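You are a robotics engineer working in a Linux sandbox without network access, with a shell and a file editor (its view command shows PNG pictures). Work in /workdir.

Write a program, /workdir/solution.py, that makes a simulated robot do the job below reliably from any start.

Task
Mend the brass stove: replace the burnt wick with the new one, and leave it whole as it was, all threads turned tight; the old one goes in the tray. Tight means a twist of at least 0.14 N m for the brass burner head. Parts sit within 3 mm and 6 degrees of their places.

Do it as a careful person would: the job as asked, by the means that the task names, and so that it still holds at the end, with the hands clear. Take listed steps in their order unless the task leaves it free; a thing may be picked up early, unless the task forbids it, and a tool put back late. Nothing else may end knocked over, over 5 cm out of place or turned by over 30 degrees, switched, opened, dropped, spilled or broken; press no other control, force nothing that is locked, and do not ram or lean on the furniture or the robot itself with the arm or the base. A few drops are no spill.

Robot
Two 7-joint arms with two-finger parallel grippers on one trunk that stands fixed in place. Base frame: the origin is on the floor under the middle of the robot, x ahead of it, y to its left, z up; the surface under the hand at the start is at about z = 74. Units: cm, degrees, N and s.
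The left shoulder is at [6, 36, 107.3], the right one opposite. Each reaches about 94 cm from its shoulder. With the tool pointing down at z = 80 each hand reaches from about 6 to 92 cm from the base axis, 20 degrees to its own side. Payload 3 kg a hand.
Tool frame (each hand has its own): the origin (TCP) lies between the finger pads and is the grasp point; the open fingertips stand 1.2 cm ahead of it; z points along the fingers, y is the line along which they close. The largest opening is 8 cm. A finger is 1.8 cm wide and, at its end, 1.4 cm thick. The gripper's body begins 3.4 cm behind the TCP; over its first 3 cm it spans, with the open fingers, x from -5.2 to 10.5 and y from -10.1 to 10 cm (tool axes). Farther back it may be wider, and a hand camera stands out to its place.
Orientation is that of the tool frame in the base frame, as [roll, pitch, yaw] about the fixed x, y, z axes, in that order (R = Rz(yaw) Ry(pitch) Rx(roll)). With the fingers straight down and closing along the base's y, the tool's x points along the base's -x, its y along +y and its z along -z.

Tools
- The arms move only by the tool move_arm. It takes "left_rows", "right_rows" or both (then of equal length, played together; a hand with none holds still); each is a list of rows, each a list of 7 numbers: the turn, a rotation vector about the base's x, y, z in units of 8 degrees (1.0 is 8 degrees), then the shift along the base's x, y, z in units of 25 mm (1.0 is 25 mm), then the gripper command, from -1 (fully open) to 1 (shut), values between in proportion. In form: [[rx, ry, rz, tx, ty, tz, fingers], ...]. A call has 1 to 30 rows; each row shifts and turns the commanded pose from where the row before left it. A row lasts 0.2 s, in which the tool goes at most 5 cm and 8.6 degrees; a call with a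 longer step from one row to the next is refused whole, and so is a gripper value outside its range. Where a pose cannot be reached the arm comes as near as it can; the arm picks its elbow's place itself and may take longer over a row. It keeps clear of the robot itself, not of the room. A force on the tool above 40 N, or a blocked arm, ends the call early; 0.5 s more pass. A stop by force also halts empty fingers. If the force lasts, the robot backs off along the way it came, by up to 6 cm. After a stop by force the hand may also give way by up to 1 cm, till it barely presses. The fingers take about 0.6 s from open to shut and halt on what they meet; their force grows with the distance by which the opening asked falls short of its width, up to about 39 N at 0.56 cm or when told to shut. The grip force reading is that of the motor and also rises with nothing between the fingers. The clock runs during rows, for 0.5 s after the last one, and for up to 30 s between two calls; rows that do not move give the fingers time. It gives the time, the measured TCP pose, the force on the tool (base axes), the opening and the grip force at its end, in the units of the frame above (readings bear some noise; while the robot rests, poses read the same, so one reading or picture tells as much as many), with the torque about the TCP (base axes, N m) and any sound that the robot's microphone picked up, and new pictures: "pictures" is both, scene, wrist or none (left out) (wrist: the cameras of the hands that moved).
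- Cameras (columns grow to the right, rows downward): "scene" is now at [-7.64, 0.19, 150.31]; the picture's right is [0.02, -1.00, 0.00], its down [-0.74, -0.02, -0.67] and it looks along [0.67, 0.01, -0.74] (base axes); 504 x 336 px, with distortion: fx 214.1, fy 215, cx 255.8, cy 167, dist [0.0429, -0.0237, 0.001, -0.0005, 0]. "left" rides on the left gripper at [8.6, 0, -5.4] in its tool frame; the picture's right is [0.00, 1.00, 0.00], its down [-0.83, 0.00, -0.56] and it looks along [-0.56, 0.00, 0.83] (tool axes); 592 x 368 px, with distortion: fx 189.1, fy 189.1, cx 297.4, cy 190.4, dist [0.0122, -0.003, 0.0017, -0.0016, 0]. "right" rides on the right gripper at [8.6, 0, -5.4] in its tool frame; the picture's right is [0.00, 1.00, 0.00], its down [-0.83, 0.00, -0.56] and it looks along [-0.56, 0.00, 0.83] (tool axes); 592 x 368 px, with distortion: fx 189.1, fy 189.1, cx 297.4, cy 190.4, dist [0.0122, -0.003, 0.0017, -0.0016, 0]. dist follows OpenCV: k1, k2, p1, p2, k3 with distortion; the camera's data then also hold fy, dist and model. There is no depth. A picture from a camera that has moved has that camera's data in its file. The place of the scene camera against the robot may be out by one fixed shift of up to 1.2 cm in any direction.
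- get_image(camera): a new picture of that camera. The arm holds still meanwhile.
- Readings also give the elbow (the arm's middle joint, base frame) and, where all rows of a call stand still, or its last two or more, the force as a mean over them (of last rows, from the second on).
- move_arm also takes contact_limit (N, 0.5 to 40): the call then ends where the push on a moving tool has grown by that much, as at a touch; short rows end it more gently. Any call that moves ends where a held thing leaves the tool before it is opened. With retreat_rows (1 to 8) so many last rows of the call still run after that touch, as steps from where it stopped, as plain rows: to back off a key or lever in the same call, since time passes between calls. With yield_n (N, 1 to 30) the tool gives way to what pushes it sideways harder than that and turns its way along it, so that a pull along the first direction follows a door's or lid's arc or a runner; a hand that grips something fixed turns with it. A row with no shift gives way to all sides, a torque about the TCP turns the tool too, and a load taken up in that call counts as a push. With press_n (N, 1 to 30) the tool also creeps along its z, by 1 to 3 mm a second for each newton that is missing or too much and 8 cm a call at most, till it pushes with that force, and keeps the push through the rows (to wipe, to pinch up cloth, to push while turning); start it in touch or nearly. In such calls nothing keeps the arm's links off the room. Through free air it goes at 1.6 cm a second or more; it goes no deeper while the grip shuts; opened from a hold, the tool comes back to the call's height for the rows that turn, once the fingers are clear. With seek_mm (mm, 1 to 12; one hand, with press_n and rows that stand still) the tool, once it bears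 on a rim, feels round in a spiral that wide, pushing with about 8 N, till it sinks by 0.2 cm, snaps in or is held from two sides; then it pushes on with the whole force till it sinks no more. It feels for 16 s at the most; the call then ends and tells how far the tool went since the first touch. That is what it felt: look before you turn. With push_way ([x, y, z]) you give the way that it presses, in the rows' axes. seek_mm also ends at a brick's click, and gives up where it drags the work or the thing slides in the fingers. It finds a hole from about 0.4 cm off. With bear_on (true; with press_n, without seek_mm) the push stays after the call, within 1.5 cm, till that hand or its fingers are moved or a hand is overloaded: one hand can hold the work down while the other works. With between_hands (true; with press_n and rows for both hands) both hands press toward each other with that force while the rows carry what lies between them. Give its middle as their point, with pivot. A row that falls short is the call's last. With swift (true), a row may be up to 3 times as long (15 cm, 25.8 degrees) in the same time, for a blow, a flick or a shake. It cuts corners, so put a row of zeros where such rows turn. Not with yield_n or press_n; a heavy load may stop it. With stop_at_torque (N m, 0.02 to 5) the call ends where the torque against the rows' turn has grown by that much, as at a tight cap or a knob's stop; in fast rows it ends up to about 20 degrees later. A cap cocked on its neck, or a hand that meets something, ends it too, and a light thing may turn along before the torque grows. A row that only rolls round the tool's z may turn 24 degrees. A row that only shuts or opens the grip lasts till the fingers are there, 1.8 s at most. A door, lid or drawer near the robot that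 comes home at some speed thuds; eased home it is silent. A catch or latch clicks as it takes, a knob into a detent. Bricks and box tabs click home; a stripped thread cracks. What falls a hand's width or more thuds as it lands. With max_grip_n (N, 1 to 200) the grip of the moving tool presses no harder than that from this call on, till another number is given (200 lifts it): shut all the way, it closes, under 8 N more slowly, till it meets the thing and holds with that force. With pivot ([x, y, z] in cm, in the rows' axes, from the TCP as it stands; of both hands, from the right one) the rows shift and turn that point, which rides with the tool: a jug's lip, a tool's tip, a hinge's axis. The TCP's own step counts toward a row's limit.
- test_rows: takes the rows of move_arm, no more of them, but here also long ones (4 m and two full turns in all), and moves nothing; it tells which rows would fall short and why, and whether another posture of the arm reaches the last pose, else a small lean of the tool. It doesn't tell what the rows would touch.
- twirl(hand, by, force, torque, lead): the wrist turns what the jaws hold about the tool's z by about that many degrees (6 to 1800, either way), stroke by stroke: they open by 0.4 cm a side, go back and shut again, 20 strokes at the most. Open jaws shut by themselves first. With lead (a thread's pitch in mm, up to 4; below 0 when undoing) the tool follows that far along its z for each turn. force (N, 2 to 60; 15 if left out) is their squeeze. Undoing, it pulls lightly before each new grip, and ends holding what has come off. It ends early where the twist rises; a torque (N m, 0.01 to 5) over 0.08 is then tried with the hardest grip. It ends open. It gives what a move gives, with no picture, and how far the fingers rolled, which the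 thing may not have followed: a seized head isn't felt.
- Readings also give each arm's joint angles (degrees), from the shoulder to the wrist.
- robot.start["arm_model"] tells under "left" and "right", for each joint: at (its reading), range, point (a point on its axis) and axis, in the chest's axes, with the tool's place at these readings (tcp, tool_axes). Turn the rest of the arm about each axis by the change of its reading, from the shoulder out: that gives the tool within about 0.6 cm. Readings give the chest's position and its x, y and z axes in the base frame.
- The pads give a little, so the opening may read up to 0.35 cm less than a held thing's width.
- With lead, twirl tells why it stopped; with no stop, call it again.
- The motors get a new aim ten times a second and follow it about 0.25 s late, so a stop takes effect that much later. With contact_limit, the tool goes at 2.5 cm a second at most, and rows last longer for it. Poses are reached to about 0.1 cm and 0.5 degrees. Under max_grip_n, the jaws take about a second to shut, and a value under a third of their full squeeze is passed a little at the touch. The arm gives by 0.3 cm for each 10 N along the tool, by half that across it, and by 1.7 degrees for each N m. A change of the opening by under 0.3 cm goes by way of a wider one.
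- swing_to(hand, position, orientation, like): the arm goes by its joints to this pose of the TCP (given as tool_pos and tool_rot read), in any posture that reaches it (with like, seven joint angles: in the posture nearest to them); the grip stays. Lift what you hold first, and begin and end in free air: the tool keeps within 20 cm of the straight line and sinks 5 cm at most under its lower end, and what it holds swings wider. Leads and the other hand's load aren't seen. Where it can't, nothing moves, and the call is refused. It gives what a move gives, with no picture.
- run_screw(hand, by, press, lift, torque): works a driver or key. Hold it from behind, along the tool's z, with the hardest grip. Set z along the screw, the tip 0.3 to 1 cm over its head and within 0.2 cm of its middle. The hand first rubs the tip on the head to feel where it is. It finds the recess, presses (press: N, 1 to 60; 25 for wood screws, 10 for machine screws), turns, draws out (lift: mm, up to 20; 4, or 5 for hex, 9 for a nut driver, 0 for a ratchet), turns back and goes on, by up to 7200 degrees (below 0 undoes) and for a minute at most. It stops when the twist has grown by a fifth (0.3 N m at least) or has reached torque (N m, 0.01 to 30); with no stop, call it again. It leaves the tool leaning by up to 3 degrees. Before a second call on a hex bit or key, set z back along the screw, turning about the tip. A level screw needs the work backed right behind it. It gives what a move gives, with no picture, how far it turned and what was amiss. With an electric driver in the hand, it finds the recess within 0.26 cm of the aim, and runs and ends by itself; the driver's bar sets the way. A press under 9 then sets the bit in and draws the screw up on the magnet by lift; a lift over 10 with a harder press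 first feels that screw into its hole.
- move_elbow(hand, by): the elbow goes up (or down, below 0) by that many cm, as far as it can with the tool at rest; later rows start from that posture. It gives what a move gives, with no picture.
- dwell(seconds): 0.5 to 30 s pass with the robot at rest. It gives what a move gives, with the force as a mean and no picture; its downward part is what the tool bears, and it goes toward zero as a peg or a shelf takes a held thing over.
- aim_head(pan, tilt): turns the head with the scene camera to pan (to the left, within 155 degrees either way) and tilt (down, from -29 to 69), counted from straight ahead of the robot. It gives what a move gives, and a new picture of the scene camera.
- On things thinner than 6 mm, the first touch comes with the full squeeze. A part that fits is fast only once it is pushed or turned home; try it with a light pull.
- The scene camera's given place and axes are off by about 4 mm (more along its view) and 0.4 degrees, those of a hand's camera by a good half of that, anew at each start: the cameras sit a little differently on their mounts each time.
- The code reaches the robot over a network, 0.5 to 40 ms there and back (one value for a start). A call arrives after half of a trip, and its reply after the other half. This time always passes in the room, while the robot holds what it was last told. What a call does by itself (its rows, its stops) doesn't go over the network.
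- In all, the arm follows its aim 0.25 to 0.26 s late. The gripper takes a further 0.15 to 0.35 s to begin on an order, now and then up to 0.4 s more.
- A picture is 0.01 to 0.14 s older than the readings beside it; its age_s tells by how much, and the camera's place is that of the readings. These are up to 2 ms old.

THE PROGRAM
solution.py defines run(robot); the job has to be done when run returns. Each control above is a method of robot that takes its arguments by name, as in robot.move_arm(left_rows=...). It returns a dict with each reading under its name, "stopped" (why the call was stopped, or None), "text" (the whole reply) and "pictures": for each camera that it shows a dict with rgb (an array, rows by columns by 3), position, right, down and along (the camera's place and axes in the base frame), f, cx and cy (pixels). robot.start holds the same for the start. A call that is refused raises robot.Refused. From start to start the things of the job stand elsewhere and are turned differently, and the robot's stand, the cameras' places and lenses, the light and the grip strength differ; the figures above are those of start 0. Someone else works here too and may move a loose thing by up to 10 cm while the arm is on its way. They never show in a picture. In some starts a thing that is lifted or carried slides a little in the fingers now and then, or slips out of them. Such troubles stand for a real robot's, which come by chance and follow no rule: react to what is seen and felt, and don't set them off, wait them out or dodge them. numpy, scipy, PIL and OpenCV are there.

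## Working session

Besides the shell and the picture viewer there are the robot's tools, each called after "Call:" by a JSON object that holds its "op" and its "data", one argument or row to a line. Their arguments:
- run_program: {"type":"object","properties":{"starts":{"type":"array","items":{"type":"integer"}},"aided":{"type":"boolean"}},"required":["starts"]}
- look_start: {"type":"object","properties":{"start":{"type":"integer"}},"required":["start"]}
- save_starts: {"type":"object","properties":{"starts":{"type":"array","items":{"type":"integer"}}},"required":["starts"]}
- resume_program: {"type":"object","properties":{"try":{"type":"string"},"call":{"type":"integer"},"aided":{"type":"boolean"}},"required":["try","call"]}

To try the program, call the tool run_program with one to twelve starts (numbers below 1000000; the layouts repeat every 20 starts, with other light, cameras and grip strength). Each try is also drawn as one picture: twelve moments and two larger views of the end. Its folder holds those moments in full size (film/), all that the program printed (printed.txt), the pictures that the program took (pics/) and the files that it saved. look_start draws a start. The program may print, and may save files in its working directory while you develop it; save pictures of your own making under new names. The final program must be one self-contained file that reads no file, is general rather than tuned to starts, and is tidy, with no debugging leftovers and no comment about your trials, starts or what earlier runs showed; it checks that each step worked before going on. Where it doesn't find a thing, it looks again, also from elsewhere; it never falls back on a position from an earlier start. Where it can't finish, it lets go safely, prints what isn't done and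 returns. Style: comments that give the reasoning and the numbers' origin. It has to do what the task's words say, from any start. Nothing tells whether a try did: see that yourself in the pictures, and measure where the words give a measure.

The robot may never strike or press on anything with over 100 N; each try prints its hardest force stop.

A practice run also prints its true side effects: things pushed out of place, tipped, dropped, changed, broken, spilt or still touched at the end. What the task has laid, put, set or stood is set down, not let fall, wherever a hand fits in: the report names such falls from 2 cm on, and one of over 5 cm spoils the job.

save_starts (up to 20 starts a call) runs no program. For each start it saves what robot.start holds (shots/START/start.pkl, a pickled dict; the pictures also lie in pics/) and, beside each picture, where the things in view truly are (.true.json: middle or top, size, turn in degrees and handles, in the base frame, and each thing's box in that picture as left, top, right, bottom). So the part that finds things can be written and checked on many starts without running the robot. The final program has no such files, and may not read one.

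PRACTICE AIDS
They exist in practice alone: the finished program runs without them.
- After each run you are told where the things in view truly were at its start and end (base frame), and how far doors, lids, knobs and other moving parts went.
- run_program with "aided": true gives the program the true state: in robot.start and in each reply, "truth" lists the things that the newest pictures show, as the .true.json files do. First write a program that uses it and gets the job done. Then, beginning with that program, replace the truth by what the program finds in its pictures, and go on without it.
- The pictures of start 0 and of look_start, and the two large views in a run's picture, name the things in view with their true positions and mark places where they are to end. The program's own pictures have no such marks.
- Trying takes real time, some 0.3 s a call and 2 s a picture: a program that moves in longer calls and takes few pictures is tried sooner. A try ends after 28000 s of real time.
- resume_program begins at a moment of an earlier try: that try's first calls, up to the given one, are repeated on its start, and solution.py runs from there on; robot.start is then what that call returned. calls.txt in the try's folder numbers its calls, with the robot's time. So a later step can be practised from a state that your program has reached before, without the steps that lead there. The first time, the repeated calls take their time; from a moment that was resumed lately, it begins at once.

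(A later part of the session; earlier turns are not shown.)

```bash
cd /workdir && cat src/f_watch.py
```

```text
# ---------------------------------------------------------------- finding things

# Camera stations as (yaw, lean, distance). Circling the stove shows how the camera sits on the hand.
ORBIT = ((0, 0, 19), (80, 0, 19), (160, 0, 19), (160, -30, 24), (80, -30, 19), (0, -30, 19), (0, 25, 24))
# Views from above as (x, y from the stove, yaw): the usual round, and a wider one to look again.
ROUNDS = (((0, 14, 0), (0, -8, 90), (0, -8, 170), (0, -36, 0)),
          ((5, -52, 40), (5, -30, 150), (8, -5, -40), (0, 28, 120), (5, 28, 0)))
FOUND = 0.8  # scores of best_fit: real parts reach 1 to 2, a shape on a bare surface under 0.6
LEVEL = [0.5, 0.5, 0, 0, 0, 5]  # the freedom of a thing that stands on a level surface
RISING = [0, 0, 0.3, 0, 0, 0]
FREE = [1, 1, 1, 20, 20, 20]
STILL = np.zeros((1, 3))


def lying(shape, middle, tilt, way):
    """The pose with the shape's middle at that point and its axis tilted towards that heading."""
    return frame(middle, tilt * level(way + 90)) @ frame(-shape.middle)


def settled(part, bench):
    """The part's pose tipped to the nearest tilt it rests at, with its foot on the surface."""
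    tilt = min(part.rests, key=lambda rest: abs(rest - tilt_of(part.pose)))
    turn = (tilt - tilt_of(part.pose)) * level(heading(part.pose[:3, 2]) + 90)
    body = Body(part.shape, about(part.middle, turn) @ part.pose)
    return frame((bench.ground(part.middle[None])[0] - body.foot) * Z) @ body.pose


def open_end_is_down(cap_, views):
    """A cap's outline is the same either way up, but its top is evenly lit and its hollow is not.

    The spread of ln(brightness) is under 0.07 over closed ends and 0.1 to 0.4 over open ones.
    """
    spots = grid(0.1, 2, 2)
    spots = spots[apart(spots, (0, 0)) < 0.34 * cap_.width]
    heights, evidence = cap_.shape.cloud[:, 2], 0
    for height, sign in ((heights.min(), -1), (heights.max(), 1)):
        end = carry(cap_.pose, spots + height * Z)
        for view in views:
            facing = sign * cap_.pose[:3, 2] @ unit(view.eye - end.mean(0))
            if facing > 0.2 and sample(view.open, view.project(end)).min() > 0.5:
                spread = sample(view.tint, view.project(end))[:, 2].std()
                evidence += sign * facing * np.clip(0.095 - spread, -0.1, 0.1)
    return evidence >= 0


def turned_over(part):
    return part.pose @ about(part.shape.middle, 180 * X)


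class Watch:
    """Moves the hands about the bench and keeps what is known of it up to date."""

    def __init__(self, robot):
        self.bench = Bench()
        self.right, self.left = Hand(robot, "right", -1), Hand(robot, "left", 1)
        self.hand = self.left  # the one at work; the other waits at its home
        self.first_views = []

    def travel(self, *goals, gap=None, look=False):
        """Goes round all that is known; the fingers change their opening only once they are clear."""
        hand = self.hand
        path = self.bench.route(hand, goals, max(hand.opening, hand.gap, gap or 0))
        if gap not in (None, hand.gap) and path[0][2] > hand.aim[2] + 0.5:
            hand.move([path.pop(0)])
        hand.move(path, gap, look=look)
        return hand.view() if look else None

    def use(self, hand):
        if hand is not self.hand:
            self.travel(self.hand.home)
            self.hand = hand
            if not hand.calibrated and not self.bench.tank.lost:
                self.measure_stove()

    def view_of(self, target, yaw, lean, distance):
        """A picture with the camera aimed at the target, or from as near to there as the arm gets."""
        hand, goal = self.hand, stance((0, 0, 0), yaw, lean)
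        goal[:3] = target - carry(pose_of(goal) @ CAMERA, distance * Z)
        for _ in range(12):
            goal = self.bench.lifted(hand, goal, 8, self.bench.obstacles())
            if hand.reaches(goal):
                return self.travel(goal, gap=8, look=True)
            goal[:2] += 3 * unit((np.array([45, hand.shoulder[1], 0]) - goal[:3]) * [1, 1, 0])[:2]
        return hand.look()

    def overview(self, stations):
        self.use(self.right)
        return [self.view_of(self.bench.axis + [x, y, 0], yaw, -20, 34) for x, y, yaw in stations]

    def survey(self):
        """Maps the table. A second call adds views from elsewhere."""
        self.first_views += self.overview(ROUNDS[bool(self.first_views)])
        self.bench.chart(self.first_views)
        self.bench.find_tray(self.first_views)

    def find_tray(self):
        self.bench.find_tray([view for stations in ROUNDS for view in self.overview(stations)])

    # ------------------------------------------------------------ the stove

    def core(self):
        """The tank joined with the parts that sit on it without play, and those parts."""
        bench = self.bench
        parts = [part for part in (bench.burnt, bench.fresh, *[bench.head] * bench.tight) if part.seated]
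        return Body(joined(TANK, *[part.shape for part in parts]), bench.tank.pose), parts

    def find_stove(self):
        bench = self.bench
        self.use(self.right)
        shape = joined(TANK, *[part.shape for part in bench.parts if part.seated])
        foot = bench.mat + BOARD_HEIGHT
        places = grid(1, 30, 50) + [60, 0, foot + 4]
        for x, y, yaw in ((58, -8, 0), (50, -30, 0), (50, 15, 0), (55, -8, 90)):
            view = self.view_of(np.array([x, y, foot]), yaw, -10, 43)
            hits, _ = votes([view], places, ("brass",), blur=3)
            for place in peaks(places, hits, 0.25, 3, 10):
                stove = Body(shape, None)
                poses = [frame((*place[:2], foot), turn * Z) for turn in range(0, 360, 15)]
                if best_fit(stove, poses, [view], grid(0.4, 3.6, 3.6), LEVEL, blur=1.5) > 0.75:
                    bench.put_stove(stove.pose)
                    return self.measure_stove()
        raise Stuck("the stove is nowhere to be seen")

    def measure_stove(self):
        bench, hand = self.bench, self.hand
        if hand.mat_tint is None:
            self.view_of(bench.axis, 0, -10, 43)
        bench.tank.lost = True
        views = [self.view_of(bench.axis + 12.5 * Z, *station) for station in ORBIT]
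        if not hand.calibrated:
            self.calibrate(views)
        self.sight_stove(views, turns=(0, 120, 240))

    def calibrate(self, views):
        """Fits the camera's seat on the hand and the stove's place together."""
        bench = self.bench
        # The pot rest's thin, dark lines make the best mark while it is on.
        mark = Body(REST, bench.tank.pose) if bench.rest.seated else self.core()[0]
        first = not self.right.calibrated  # the table's height is measured once
        sweep(mark, views, grid(0.25, 1, 1, 1.5 * first), blur=1.5)
        for _ in range(2):
            quality = fit(mark, views, [1, 1, first, 0, 0, 5], with_mount=True)
        if quality < 0.4:
            raise Mishap("the stove's outline does not fit its pictures")
        self.hand.calibrated = True
        bench.mat = mark.pose[2, 3] - BOARD_HEIGHT
        bench.put_stove(mark.pose)

    def sight_stove(self, views, turns=(0,)):
        """Measures the stove again near where it was."""
        bench = self.bench
        core, parts = self.core()
        others = bench.around(bench.axis, bench.tank, *parts)
        poses = [core.pose @ frame(turn=turn * Z) for turn in turns]
        if best_fit(core, poses, views, grid(0.15, 0.9, 0.9), LEVEL, others) < 0.6:
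            bench.tank.lost = True
            raise Mishap("the stove is not where it was")
        # What matters most is the burner's axis, so its own edges have the last word.
        burner = Body(joined(BURNER, *[part.shape for part in parts]), core.pose)
        fit(burner, views, [0.05, 0.05, 0, 0, 0, 0], others)
        bench.put_stove(burner.pose)

    # ------------------------------------------------------------ loose parts

    def sight(self, part, views, freedom=LEVEL):
        """Measures a part again near where it was."""
        shifts = grid(0.15, *1.2 * np.sign(freedom[:3]))
        if best_fit(part, [part.pose], views, shifts, freedom, self.bench.around(part.middle, part)) < FOUND:
            part.lose()
            raise Mishap(f"the {part.name} is not where it was")

    def sight_load(self, view):
        """Measures how the held part lies now; it can only slide and swing in the plane of the pads."""
        hand, part = self.hand, self.hand.load
        tool, others = hand.pose, self.bench.around(part.middle, part)
        pinched = part is self.bench.rest  # a spoke sets it less squarely than a broad side does
        slid = Body(part.shape, None, part.colours)
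        swings = [about(tool[:3, 3], angle * tool[:3, 1]) @ part.pose for angle in range(-45, 46, 9)]
        slid_score = best_fit(slid, swings, [view], grid(0.15, 1.5, 0, 1.5) @ tool[:3, :3].T,
                              [0.5, 0.03, 0.5, 1 * pinched, 10, 1 * pinched], others, axes=tool)
        # One picture hardly tells depth from height, so what the grip gave stands unless it fits worse.
        score = best_fit(part, [part.pose], [view], STILL,
                         [0.2, 0.03, 0.02, 1 * pinched, 0.3 + pinched, 1 * pinched], others, axes=tool)
        swing = np.linalg.norm(turn_of(slid.pose @ inverse(part.pose)))
        if slid_score > score + 0.05 + 0.003 * swing and (np.linalg.norm(slid.middle - part.middle) > 0.2 or swing > 4):
            part.pose = slid.pose
        hand.grasp = inverse(tool) @ part.pose

    def search(self, part):
        for place in self.likely_places(part):
            near_left = apart(place, self.right.shoulder) > max(80, apart(place, self.left.shoulder))
            self.use(self.left if near_left else self.right)
            views = [self.view_of(place, yaw, -15, 12 + 2 * part.shape.radius) for yaw in (-30, 50, 130)]
            if (self.recognise_rest if part is self.bench.rest else self.recognise)(part, views, place):
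                part.lost, part.seated = False, self.bench.in_place(part)
                return
        raise Mishap(f"the {part.name} is nowhere to be seen")

    def likely_places(self, part):
        """Where it was last, what has its colour from above and then from elsewhere, and the burner."""
        bench = self.bench
        on_burner = carry(bench.tank.pose, part.shape.middle)
        if part.pose is None:
            yield from self.coloured_places(part, self.first_views)
        elif apart(part.middle, on_burner) < 3:
            yield on_burner
        else:
            yield part.middle * [1, 1, 0] + (bench.ground(part.middle[None])[0] + 0.6 * part.shape.radius) * Z
        for stations in ROUNDS:
            yield from self.coloured_places(part, self.overview(stations))
        yield on_burner

    def coloured_places(self, part, views):
        bench = self.bench
        places = bench.hiding_places()

        def share(views_, known=()):
            hits, seen = votes(views_, places, part.colours, known, blur=min(1.5, 0.55 * part.shape.radius))
            return hits / (seen + 0.5)

        scores = share(views, bench.lookalikes(part))
        if part is not bench.fresh:  # what lay on the table from the beginning is something else
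            scores -= share(self.first_views) * (apart(places, bench.axis) > 7.5)
        return peaks(places, scores, 0.1, 3, 3)  # a part scores 0.3 to 0.6

    def recognise(self, part, views, place):
        """Fits a small part within 3 cm of that place, however it lies; False if it is not there."""
        bench = self.bench
        others = bench.around(place, part)
        points = place + grid(0.25, 3, 3, 2)
        hits, seen = votes(views, points, part.colours, bench.lookalikes(part), 0.6 * part.shape.radius)
        shares, on_burner = hits / (seen + 0.5), apart(place, bench.axis) < 3
        if shares.max() < 0.15 and not on_burner:  # there the stove's own colours are in the way
            return False
        middle = points[shares.argmax()]
        poses = [lying(part.shape, middle, tilt, way) for tilt in np.arange(0, 181 if part is bench.head else 91, 22.5)
                 for way in 360 * steps(360 * np.sin(np.radians(tilt)), 25)]
        trial = Body(part.shape, None, part.colours)
        score = best_fit(trial, poses + [bench.tank.pose] * int(on_burner), views,
                         grid(0.25, 0.75, 0.75, 1.25), FREE, others, blur=1.5)
        if score < FOUND or min([other.distance(trial.cloud).min() for other in others], default=0) < -0.6:
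            return False
        part.pose = trial.pose
        if part in (bench.outer, bench.inner) and not open_end_is_down(part, views):
            part.pose = turned_over(part)
        if part.shape is WICK and tilt_of(part.pose) > 90:
            part.pose = turned_over(part)
        if best_fit(trial, [settled(part, bench)], views, STILL, LEVEL, others) > score - 0.1:
            part.pose = trial.pose
        return True

    def recognise_rest(self, rest, views, place):
        """Fits the pot rest on its feet within 12 cm of that place, or on the stove."""
        bench = self.bench
        stand = (*place[:2], bench.mat - REST.cloud[:, 2].min())
        poses = [frame(stand, turn * Z) for turn in range(0, 120, 10)] + [bench.tank.pose]
        trial = Body(REST, None, rest.colours)
        if best_fit(trial, poses, views, grid(0.5, 12, 12), FREE, bench.around(place, rest), blur=2.5) < FOUND:
            return False
        rest.pose = trial.pose
        return True
```

```bash
cd /workdir && cat src/g_job.py
```

```text
# ---------------------------------------------------------------- the job

HOVER = 4.5  # over a grip: the fingertips are clear, and the part is in the middle of the picture
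TOUCH = dict(pace=0.16, contact_limit=3)  # six times the force's noise; short rows keep the overrun near 1 mm
STROKE = (-72, 183)  # the wrist's yaws for turning the head: 30 rows of 8.5 degrees
TURNS = 3.6  # the thread takes about three
TWIST = 0.22  # the 0.14 asked for, plus three times the torque's noise
TRIES = 8  # of any one step
# The parts have 1 to 2 mm of play, so after a miss the aim is varied in steps of that size.
NUDGES = [np.zeros(6)] + [np.r_[size * level(way), np.zeros(3)] for size in (0.13, 0.26) for way in (0, 180, 90, 270)]


class Job(Watch):
    def __init__(self, robot):
        super().__init__(robot)
        self.robot, self.checked = robot, False

    def next_step(self):
        """What is to be done now, judged by what is known of the bench; None when all is done."""
        bench = self.bench
        if self.hand.load:  # left over from a step that went wrong
            return (self.hand.let_go,) if self.hand.load.seated else (self.park, self.hand.load)
        if bench.tank.lost:
            return (self.find_stove,)
        if bench.tray.lost:
            return (self.survey,) if bench.tray.pose is None else (self.find_tray,)
        for part in bench.parts:
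            if part.lost:
                return self.search, part
        if not bench.off_stove(bench.burnt):
            for part in (bench.rest, bench.outer, bench.inner, bench.head):
                if not bench.off_stove(part):
                    return self.take_off, part
        if not bench.in_tray(bench.burnt):
            return self.discard, bench.burnt
        for part in (bench.fresh, bench.head, bench.inner, bench.outer, bench.rest):
            if not part.seated:
                return self.put_on, part
            if part is bench.head and not bench.tight:
                return self.tighten, part
        return None if self.checked else (self.check_tray,)

    def work(self):
        tries = collections.Counter()
        while step := self.next_step():
            action, *parts = step
            title = " the ".join([action.__name__.replace("_", " "), *[part.name for part in parts]])
            tries[title] += 1
            if tries[title] > TRIES:
                raise Stuck(f"{TRIES} tries to {title} failed")
            try:
                action(*parts)
            except (Mishap, self.robot.Refused) as mishap:
                print(f"Trying to {title}: {mishap}")

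    # ------------------------------------------------------------ picking up and setting down

    def grip(self, part, goal, width, gap):
        """Looks from just above the grip, comes down to where the part is now and shuts the fingers."""
        bench, hand, before = self.bench, self.hand, part.pose
        view = self.travel(above(goal, HOVER), gap=gap, look=True)
        threaded = part is bench.head and part.seated
        if part.seated:  # a stroke on the head may have dragged the tank round
            self.sight_stove([view], turns=range(-45, 46, 15) if threaded else (0,))
        self.sight(part, [view], RISING if threaded else LEVEL)
        if part is bench.rest:
            goal = stance_of(part.pose @ inverse(before) @ pose_of(goal))
        else:
            goal = goal + [*(part.middle - carry(before, part.shape.middle)), 0, 0, 0]
        try:
            hand.sync()
            hand.move([above(goal, HOVER - 1), goal], contact_limit=5)
            if hand.aim[2] > goal[2] + 0.4:
                raise Mishap("the fingers met something on their way down")
            hand.close_on(part, width)
        except Mishap:
            part.failed_grips.append(goal)
            part.lose()
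            raise

    def take(self, part, hands=None):
        """Picks the part up with the first of the hands that has a clear grip on it."""
        for hand in hands or (self.right, self.left):
            if way := self.bench.choose_grip(hand, part):
                self.use(hand)
                self.grip(part, *way)
                part.seated = False
                hand.move([above(hand.aim, 2.4)], pace=0.6)
                return
        part.lose()
        raise Mishap("there is no way to grip it as it lies")

    def set_down(self, spot, yaw, via=(), check=None):
        bench, hand, part = self.bench, self.hand, self.hand.load
        view = self.travel(*via, above(bench.resting(hand, spot, yaw), 2.5), look=True)
        if check:
            check(view)
        self.sight_load(view)
        goal = bench.resting(hand, spot, yaw)
        spare = Body(gripper(round(hand.opening, 1), True), pose_of(goal)).foot - spot[2]  # under the fingertips
        hand.sync()
        hand.move([above(goal, 1)], pace=0.4, contact_limit=3)
        hand.move([above(goal, -min(0.5, spare - 0.15))], **TOUCH)
        if hand.aim[2] > goal[2] + 0.9:
            bench.clutter = np.r_[bench.clutter, spot[None]]
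            raise Mishap("something is in the way where it was to go")
        hand.let_go()
        hand.move([above(hand.aim, HOVER)], pace=1.5, look=True)
        if min(abs(rest - tilt_of(part.pose)) for rest in part.rests) > 6:
            part.lose()  # it has rocked over, and is to be measured anew
        else:
            part.pose = settled(part, bench)
            self.sight(part, [hand.view()])

    def park(self, part):
        """Sets the held part on the mat on this hand's side of the board, the tall pot rest farther off."""
        bench, hand = self.bench, self.hand
        near = bench.axis + [0, np.sign(hand.shoulder[1]) * (52 if part is bench.rest else 24), 0]
        leaving = part is bench.rest and not bench.off_stove(part)
        self.set_down(*bench.choose_spot(hand, near), via=[bench.doorway(hand.aim)] * int(leaving))

    def take_off(self, part):
        if part is self.bench.head and part.seated:
            self.unscrew(part)
        else:
            self.take(part)
        self.park(part)

    # ------------------------------------------------------------ the tray

    def tray_yaw(self, hand):
        """A yaw in reach at which the fingers open along the tray's longer side, or None."""
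        tray = self.bench.tray
        yaws = heading(tray.pose[:3, 0]) + np.array([0, 180])
        return next((yaw for yaw in yaws if hand.reaches(stance(tray.middle + 0.5 * Z, yaw))), None)

    def sight_tray(self, view):
        tray = self.bench.tray
        floor = carry(tray.pose, grid(0.5, 3.5, 4.5) + TRAY_FLOOR * Z)
        hits, seen = votes([view], floor, tray.colours, [self.bench.burnt])
        if hits.sum() < 0.8 * seen.sum():
            tray.lost = True
            raise Mishap("the tray is not where it was")

    def discard(self, wick):
        """Lays the wick in the tray; a hand that does not reach it leaves the wick for the other."""
        bench = self.bench
        self.take(wick, sorted((self.right, self.left), key=lambda hand: self.tray_yaw(hand) is None))
        spot, yaw = carry(bench.tray.pose, TRAY_FLOOR * Z), self.tray_yaw(self.hand)
        if yaw is None:
            self.set_down(*bench.choose_spot(self.hand, spot))
        else:
            self.set_down(spot, yaw, check=self.sight_tray)

    def check_tray(self):
        bench = self.bench
        self.use(self.right)
        views = [self.view_of(bench.burnt.middle, yaw, 0, 22) for yaw in (0, 60)]
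        self.sight_tray(views[-1])
        self.sight(bench.burnt, views)
        self.checked = bench.in_tray(bench.burnt)

    # ------------------------------------------------------------ putting parts on

    def put_on(self, part):
        bench = self.bench
        self.take(part)
        hand = self.hand
        tank_yaw = heading(bench.tank.pose[:3, 0])
        spin = (wrap(tank_yaw, 120) if part is bench.rest else STROKE[1] if part is bench.head else 0) - tank_yaw

        def goal():
            return hand.bringing(bench.tank.pose @ frame(turn=spin * Z))

        if not bench.can_seat(hand, goal()):  # set down, it will lie better for the next grip
            return self.park(part)
        entering = part is bench.rest and bench.off_stove(part)
        view = self.travel(*[bench.doorway(goal())] * int(entering), above(goal(), part.entry + 1.2), look=True)
        for nudge in NUDGES:
            self.sight_load(view)
            self.sight_stove([view])
            if not bench.can_seat(hand, goal()):
                raise Mishap("it has shifted too far in the fingers")
            if self.insert(part, goal() + nudge):
                break
            hand.move([above(goal(), part.entry + 1.2)], pace=1, look=True)
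            view = hand.view()
        else:
            if part in (bench.inner, bench.outer):  # the only other way for a cap to stand
                hand.grasp = inverse(hand.pose) @ turned_over(part)
            raise Mishap("it does not go into its place")
        part.seated = True
        if part is bench.head:
            return self.tighten(part)
        hand.let_go()
        hand.move([above(hand.aim, HOVER)], pace=1.5, look=True)
        views = [hand.view(), self.view_of(bench.axis + part.hold, 90, 0, 17)]
        self.sight_stove(views)
        self.sight(part, views, FREE)
        if not bench.in_place(part):
            part.lose()
            raise Mishap("it does not sit in its place")

    def insert(self, part, goal):
        """Lowers the part until it touches, trimming the tool's place on the way; True if it went home."""
        hand = self.hand
        for height in (part.entry + 0.7, part.entry + 0.35):
            hand.sync()
            hand.move([above(goal, height)], pace=0.5)
        for height in (*np.arange(part.entry - 0.4, 0.5, -0.8), -0.4):
            hand.sync()
            if not hand.move([above(goal, height)], **TOUCH):
                break
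        # The nearest false seats are 0.4 too high for a cap, and 0.15 for the head on the stem's tip.
        return hand.pose[2, 3] - goal[2] < (THREAD + 0.1 if part is self.bench.head else 0.25)

    # ------------------------------------------------------------ the thread

    def grip_head(self, yaw):
        """Takes hold of the head on the stove; returns how high it stands on its thread."""
        head = self.bench.head
        self.use(self.right)
        self.grip(head, stance(carry(head.pose, head.hold), yaw), head.width, head.gap)
        return head.middle[2] - carry(self.bench.tank.pose, head.shape.middle)[2]

    def turn_head(self, by, **limits):
        """Turns the held head about its own axis; False if the twist stopped it."""
        hand = self.hand
        hand.sync()
        angles = np.linspace(0, by, int(abs(by) / 8.51) + 2)[1:]
        return hand.move([stance_of(about(hand.load.middle, angle * Z) @ hand.pose) for angle in angles],
                         spin=8.55, **limits)

    def unscrew(self, head):
        """Undoes the head and lifts it. The hand presses down, so the board's friction holds the tank."""
        bench = self.bench
        turned = stroke = extra = 0
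        for _ in range(14):
            before = bench.tank.pose
            self.grip_head(STROKE[0])
            dragged = turn_of(bench.tank.pose @ inverse(before))[2]
            turned += stroke - dragged
            if turned > 360 * TURNS and self.lifts_off(head):
                return
            extra = min(10, extra + 5 * (dragged > 10))
            # A short, hard-pressed stroke breaks it loose; after that it runs freely.
            stroke, press = (STROKE[1] - STROKE[0], 8 + extra) if turned > 15 else (30, 20 + extra)
            bench.tight = False
            self.hand.move([self.hand.aim] * 3, press_n=press)
            self.turn_head(stroke, press_n=press)
            self.hand.let_go()
        raise Mishap("the head does not come off")

    def lifts_off(self, head):
        """Raises the head a little, and sets it back if the tank is seen to come along."""
        bench, hand, start = self.bench, self.hand, self.hand.aim
        hand.move([above(start, 0.8)], pace=0.25, look=True)
        tank = Body(TANK, bench.tank.pose)
        sweep(tank, [hand.view()], grid(0.1, z=1), bench.around(bench.axis, bench.tank))
        head.seated = tank.pose[2, 3] > bench.axis[2] + 0.3
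        if head.seated:
            hand.move([start], pace=0.25)
        return not head.seated

    def tighten(self, head):
        """Runs the head down until the twist rises, then pulls it tight if it is seen to be home."""
        for _ in range(10):
            if not self.hand.load:
                self.grip_head(STROKE[1])
            snug = not self.turn_head(STROKE[0] - self.hand.aim[3], press_n=10, stop_at_torque=0.1)
            self.hand.let_go()
            if snug:
                self.bench.tight = self.grip_head(90) < THREAD / 2 and self.pull_tight()
                self.hand.let_go()
                if self.bench.tight:
                    return
        self.unscrew(head)
        raise Mishap("the head's thread did not take")

    def pull_tight(self):
        """The twist grows by about 0.01 a degree, so steps of 2.5 degrees cannot overshoot far."""
        hand = self.hand
        for step in range(24):
            press = 20 if step < 14 else 28  # more, should the tank be slipping
            self.turn_head(-2.5 if step else 0, press_n=press)
            twists = []
            for _ in range(3):
                twists.append(hand.reading("torque")[2])
                if np.mean(twists) < TWIST:
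                    break
                hand.move()
            else:
                return True
        return False

    # ------------------------------------------------------------ the end

    def lower_and_let_go(self):
        hand = self.hand
        if hand.load and not hand.load.seated:
            hand.move([above(hand.aim, self.bench.mat - hand.load.foot)], **TOUCH)
        if hand.load:
            hand.let_go()

    def withdraw(self):
        """Leaves nothing in the fingers and the hands clear, whatever may still go wrong."""
        load = self.hand.load
        steps_ = [lambda: self.park(load)] if load and not load.seated else []
        for step in (*steps_, self.lower_and_let_go, lambda: self.travel(self.hand.home)):
            try:
                step()
            except (Mishap, Stuck, self.robot.Refused) as mishap:
                print(f"Withdrawing: {mishap}")

    def undone(self):
        bench = self.bench
        if bench.tray.pose is None:
            return ["nothing was begun"]
        missing = [f"the {part.name} is not on the stove" for part in bench.parts
                   if part is not bench.burnt and not part.seated]
        binned = not bench.burnt.lost and bench.in_tray(bench.burnt)
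        return missing + ["the head is not tight"] * (not bench.tight) + ["the burnt wick is not in the tray"] * (not binned)


def run(robot):
    job = Job(robot)
    try:
        job.work()
        print("The wick is replaced, the stove is whole and tight, and the old wick is in the tray.")
    except Stuck as reason:
        print(f"Stopped, as {reason}. Not done: {'; '.join(job.undone()) or 'the last check'}.")
    finally:
        job.withdraw()
```

```bash
cd /workdir && cat dev/wrap.py dev/cases.py dev/mkresume.py dev/calls.py dev/sub.py /tmp/t5.py
```

```text
# ================================================================ DEV WRAPPER
import pickle, sys, time, traceback
np.set_printoptions(precision=2, suppress=True, linewidth=200)
NAMES={'pot rest':'rest','outer cap':'outer','inner cap':'inner','burner head':'burner','burnt wick':'burnt','new wick':'new wick'}
class Dev:
    def __init__(s,robot):
        s.robot=robot; s.Refused=robot.Refused; s.log=[]; s.start=robot.start; s.truth={}; s.keep('start',{},robot.start); s.time=0; s.n=0
    def keep(s,name,kw,r):
        r=dict(r); P={}
        for c,p in (r.get('pictures') or {}).items():
            p=dict(p); p['png']=cv2.imencode('.png',p.pop('rgb'))[1]; P[c]=p
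        r['pictures']=P; s.log.append((name,kw,r))
        if P: s.truth={t['name']:t for t in r.get('truth') or [] if 'centre' in t}
    def __getattr__(s,name):
        def call(**kw):
            try: r=getattr(s.robot,name)(**kw)
            except s.robot.Refused as e:
                s.log.append((name,kw,str(e))); raise
            s.keep(name,kw,r); s.time=r.get('time',s.time); s.n+=1
            if 'heard' in r['text']: say('heard',[l for l in r['text'].split('\n') if 'heard' in l])
            return r
        return call
    def true(s,key): return next((t for n,t in s.truth.items() if key in n),None)
DEV=None; LINES=[]
def say(*a):
    LINES.append('#%d t%.0f '%(DEV.n,DEV.time)+' '.join(str(x) for x in a))
    if DEV.loud: print(LINES[-1],flush=True)
def err(part):
    t=DEV.true(NAMES[part.name])
    if t is None or part.pose is None: return ''
    return 'ERR %s tilt %.1f/%s'%(part.middle-t['centre'],tilt_of(part.pose),t.get('tilt'))
SC=[]
_best_fit=best_fit
def best_fit(*a,**k):
    s=_best_fit(*a,**k); SC.append(round(float(s),2)); return s
CASES=[]
_vinit=View.__init__
def vinit(s,p,h): _vinit(s,p,h); s.index=len(DEV.log)-1; s.side=h.side
View.__init__=vinit
def code(x):
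    if isinstance(x,View): return ('view',x.index,x.side)
    if isinstance(x,Part): return ('part',x.name)
    if isinstance(x,list) and x and isinstance(x[0],View): return ('views',[code(v) for v in x])
    return ('raw',x)
def snapshot(j,name,a,k):
    b=j.bench
    return dict(name=name,n=DEV.n,args=[code(x) for x in a],kw=k,side=j.hand.side,mat=b.mat,tight=b.tight,truth=DEV.truth,
        bodies=[(x.pose,x.lost,getattr(x,'seated',None)) for x in (b.tank,b.board,b.tray,*b.parts)],
        hands={h.side:dict(mount=h.mount,mat_tint=h.mat_tint,grasp=h.grasp,load=h.load and h.load.name) for h in (j.left,j.right)})
def hook(cls,name,after):
    f=getattr(cls,name)
    @functools.wraps(f)
    def g(self,*a,**k):
        n=len(SC); t=time.process_time()
        if name in ('sight','sight_load','sight_stove','recognise','recognise_rest','sight_tray'): CASES.append(snapshot(self,name,a,k))
        try: r=f(self,*a,**k)
        except Exception as e:
            say(name,[x.name for x in a if isinstance(x,Part)],'RAISED',type(e).__name__,e,SC[n:][-3:]); raise
        say(name,after(self,r,*a,**k),SC[n:][-3:],'%.1fs'%(time.process_time()-t)); return r
    setattr(cls,name,g)
def stove_text(s,*_,**__):
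    b=s.bench; t=DEV.true('tank'); o='%s yaw %.1f'%(b.axis,heading(b.tank.pose[:3,0]))
    if t: a=t['yaw']+90; o+=' ERR %s %.1f'%((b.axis-np.array(t['centre'])-0.83*level(a))[:2],wrap(heading(b.tank.pose[:3,0])-a))
    return o
def tool_text(s): h=s.hand; return 'at %s F%s T%s op %.2f'%(stance_of(h.pose),h.reading('wrist_force'),h.reading('torque'),h.opening)
hook(Watch,'sight_stove',stove_text)
hook(Watch,'calibrate',lambda s,*_: stove_text(s)+' mount %s %s'%(s.hand.mount[:3,3],turn_of(s.hand.mount)))
hook(Watch,'survey',lambda s,*_: 'tray %s %.0f board %s %.0f clutter %d'%(s.bench.tray.middle,heading(s.bench.tray.pose[:3,0]),s.bench.board.pose[:3,3],heading(s.bench.board.pose[:3,0]),len(s.bench.clutter)))
hook(Watch,'sight',lambda s,r,p,*_: '%s %s %s'%(p.name,p.middle,err(p)))
hook(Watch,'sight_load',lambda s,r,v: '%s in hand %s %s %s'%(s.hand.load.name,carry(s.hand.grasp,s.hand.load.hold),turn_of(s.hand.grasp@DOWN),err(s.hand.load)))
hook(Watch,'recognise',lambda s,r,p,v,pl: '%s near %s %s %s'%(p.name,pl,r,(p.middle,round(tilt_of(p.pose)),err(p)) if r else ''))
hook(Watch,'recognise_rest',lambda s,r,p,v,pl: '%s near %s %s %s'%(p.name,pl,r,(p.middle,err(p)) if r else ''))
hook(Job,'grip',lambda s,r,p,*_: p.name+' '+tool_text(s))
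hook(Job,'insert',lambda s,r,p,g: '%s %s miss %s'%(p.name,r,stance_of(s.hand.pose)-g)+' F%s'%s.hand.reading('wrist_force'))
hook(Job,'turn_head',lambda s,r,by,**k: '%.0f %s '%(by,r)+tool_text(s))
hook(Job,'grip_head',lambda s,r,y: 'rise %.2f'%r)
hook(Job,'lifts_off',lambda s,r,h: str(r)+' '+tool_text(s))
hook(Job,'sight_tray',lambda s,r,v: '')
for _n in ('take_off','discard','put_on','search'): hook(Job,_n,lambda s,r,p: '======== '+p.name)
_run=run
def run(robot,loud=False):
    global DEV
    DEV=Dev(robot); DEV.loud=loud
    try: _run(DEV)
    except Exception:
        print(traceback.format_exc()[-1500:])
    finally:
        if not loud:
            pickle.dump(DEV.log,open('log.pkl','wb')); pickle.dump(CASES,open('cases.pkl','wb')); open('trace.txt','w').write('\n'.join(LINES)+'\n')
        print('time',DEV.time,'calls',DEV.n)
"""Rebuilds logged sightings for offline evaluation with the present sources."""
exec(open('/workdir/dev/env2.py').read())
NAMES={'pot rest':'rest','outer cap':'outer','inner cap':'inner','burner head':'burner','burnt wick':'burnt','new wick':'new wick'}
class Run:
    def __init__(s,run):
        s.run=run; s.log=pickle.load(open(f'/workdir/runs/{run}/log.pkl','rb')); s.cases=pickle.load(open(f'/workdir/runs/{run}/cases.pkl','rb')); s.start=s.log[0][2]
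    def view(s,job,i,side='right'):
        h=getattr(job,side); r=s.log[i][2]; h.reply=r; p=dict(r['pictures'][side]); p['rgb']=cv2.imdecode(p['png'],1); return View(p,h)
    def build(s,c):
        job=Job(s); b=job.bench; b.mat=c['mat']; b.tight=c['tight']; P={p.name:p for p in b.parts}
        for x,(pose,lost,seated) in zip((b.tank,b.board,b.tray,*b.parts),c['bodies']):
            x.pose,x.lost=pose,lost
            if seated is not None: x.seated=seated
        for side,d in c['hands'].items():
            h=getattr(job,side); h.mount,h.mat_tint,h.grasp,h.load=d['mount'],d['mat_tint'],d['grasp'],P.get(d['load'])
        job.hand=getattr(job,c['side'])
        def dec(x):
            if x[0]=='view': return s.view(job,x[1],x[2])
            if x[0]=='views': return [dec(v) for v in x[1]]
            return P[x[1]] if x[0]=='part' else x[1]
        return job,[dec(x) for x in c['args']]
    def case(s,n,name): return next(c for c in s.cases if c['n']==n and c['name']==name)
def true(c,key): return next((t for n,t in c['truth'].items() if NAMES.get(key,key) in n),None)
SC=[]; _bf=best_fit
def best_fit(*a,**k):
    s=_bf(*a,**k); SC.append(round(float(s),2)); return s
def crop(view,bodies,at,half=60,sc=3,others=()):
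    c=view.project(np.array(at,float)).astype(int); c=np.clip(c,half,view.size-half)
    return draw(view,bodies,(c[0]-half,c[1]-half,c[0]+half,c[1]+half),sc=sc,others=others)
"""python dev/mkresume.py RUN N EXPERIMENT.py : solution.py that starts from the logged state at case N"""
import sys,pickle,glob,base64
run,n,exp=sys.argv[1],int(sys.argv[2]),sys.argv[3]
c=[c for c in pickle.load(open(f'/workdir/runs/{run}/cases.pkl','rb')) if c['n']==n][-1]
c={k:v for k,v in c.items() if k in('bodies','hands','mat','tight','side')}
s=''.join(open(f).read() for f in sorted(glob.glob('/workdir/src/*.py')))+open('/workdir/dev/wrap.py').read()
s+='''
import base64
STATE=pickle.loads(base64.b64decode(%r))
def restored(robot):
    c=STATE; job=Job(robot); b=job.bench; b.mat=c['mat']; b.tight=c['tight']; P={p.name:p for p in b.parts}
    for x,(pose,lost,seated) in zip((b.tank,b.board,b.tray,*b.parts),c['bodies']):
        x.pose,x.lost=pose,lost
        if seated is not None: x.seated=seated
    for side,d in c['hands'].items():
        h=getattr(job,side); h.mount,h.mat_tint,h.grasp,h.load=d['mount'],d['mat_tint'],d['grasp'],P.get(d['load']); h.calibrated=h.mat_tint is not None
        h.gap=0 if h.load else h.opening; h.width=h.opening
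    job.hand=getattr(job,c['side']); return job
'''%base64.b64encode(pickle.dumps(c)).decode()+open('/workdir/dev/'+exp).read()
open('/workdir/solution.py','w').write(s)
import sys,pickle,numpy as np
np.set_printoptions(precision=2, suppress=True, linewidth=220)
L=pickle.load(open(f'/workdir/runs/{sys.argv[1]}/log.pkl','rb'))
for i in range(int(sys.argv[2]),int(sys.argv[3])+1):
    n,k,r=L[i]; s='left' if 'left_rows' in k else 'right'; rows=np.array(k.get(s+'_rows',[[0]*7]))
    o={a:b for a,b in k.items() if not a.endswith('rows')}
    if isinstance(r,str): print(i,n,'REFUSED',r[:200]); continue
    if n=='test_rows': print(i,n,rows[:,3:6].sum(0)*2.5,r['text'][:int(sys.argv[4]) if len(sys.argv)>4 else 60]); continue
    print(i,s[0],len(rows),'rows',rows[:,3:6].sum(0)*2.5,'g%.2f'%rows[-1,6],o,'->',r[s+'_tool_pos'],r[s+'_tool_rot'],'F',r[s+'_wrist_force'],'op',r[s+'_opening'],(r['stopped'] or '')[:90])
def sub(path, old, new, count=1):
    path='/workdir/'+path; s=open(path).read(); assert old in s, (path, old); open(path,'w').write(s.replace(old,new,count))
exec(open('/workdir/dev/cases.py').read())
ims=[]
for run,n in (('013_start2',67),('013_start3',65),('013_start2',203)):
    R=Run(run); c=R.case(n,'sight_load'); job,a=R.build(c); p=job.hand.load; before=p.pose.copy()
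    job.sight_load(*a); print(SC[-2:])
    v=a[0]; at=carry(before,p.shape.middle)
    ims+=[crop(v,[Body(p.shape,before)],at,75,2.4),crop(v,[p],at,75,2.4)]
    m=job.hand
    c0=np.clip(v.project(at).astype(int),75,v.size-75); ims.append(cv2.resize(255*np.dstack([v.coloured(p.colours),v.open,v.open])[c0[1]-75:c0[1]+75,c0[0]-75:c0[0]+75],None,fx=2.4,fy=2.4))
sheet(ims,3,'out')
```

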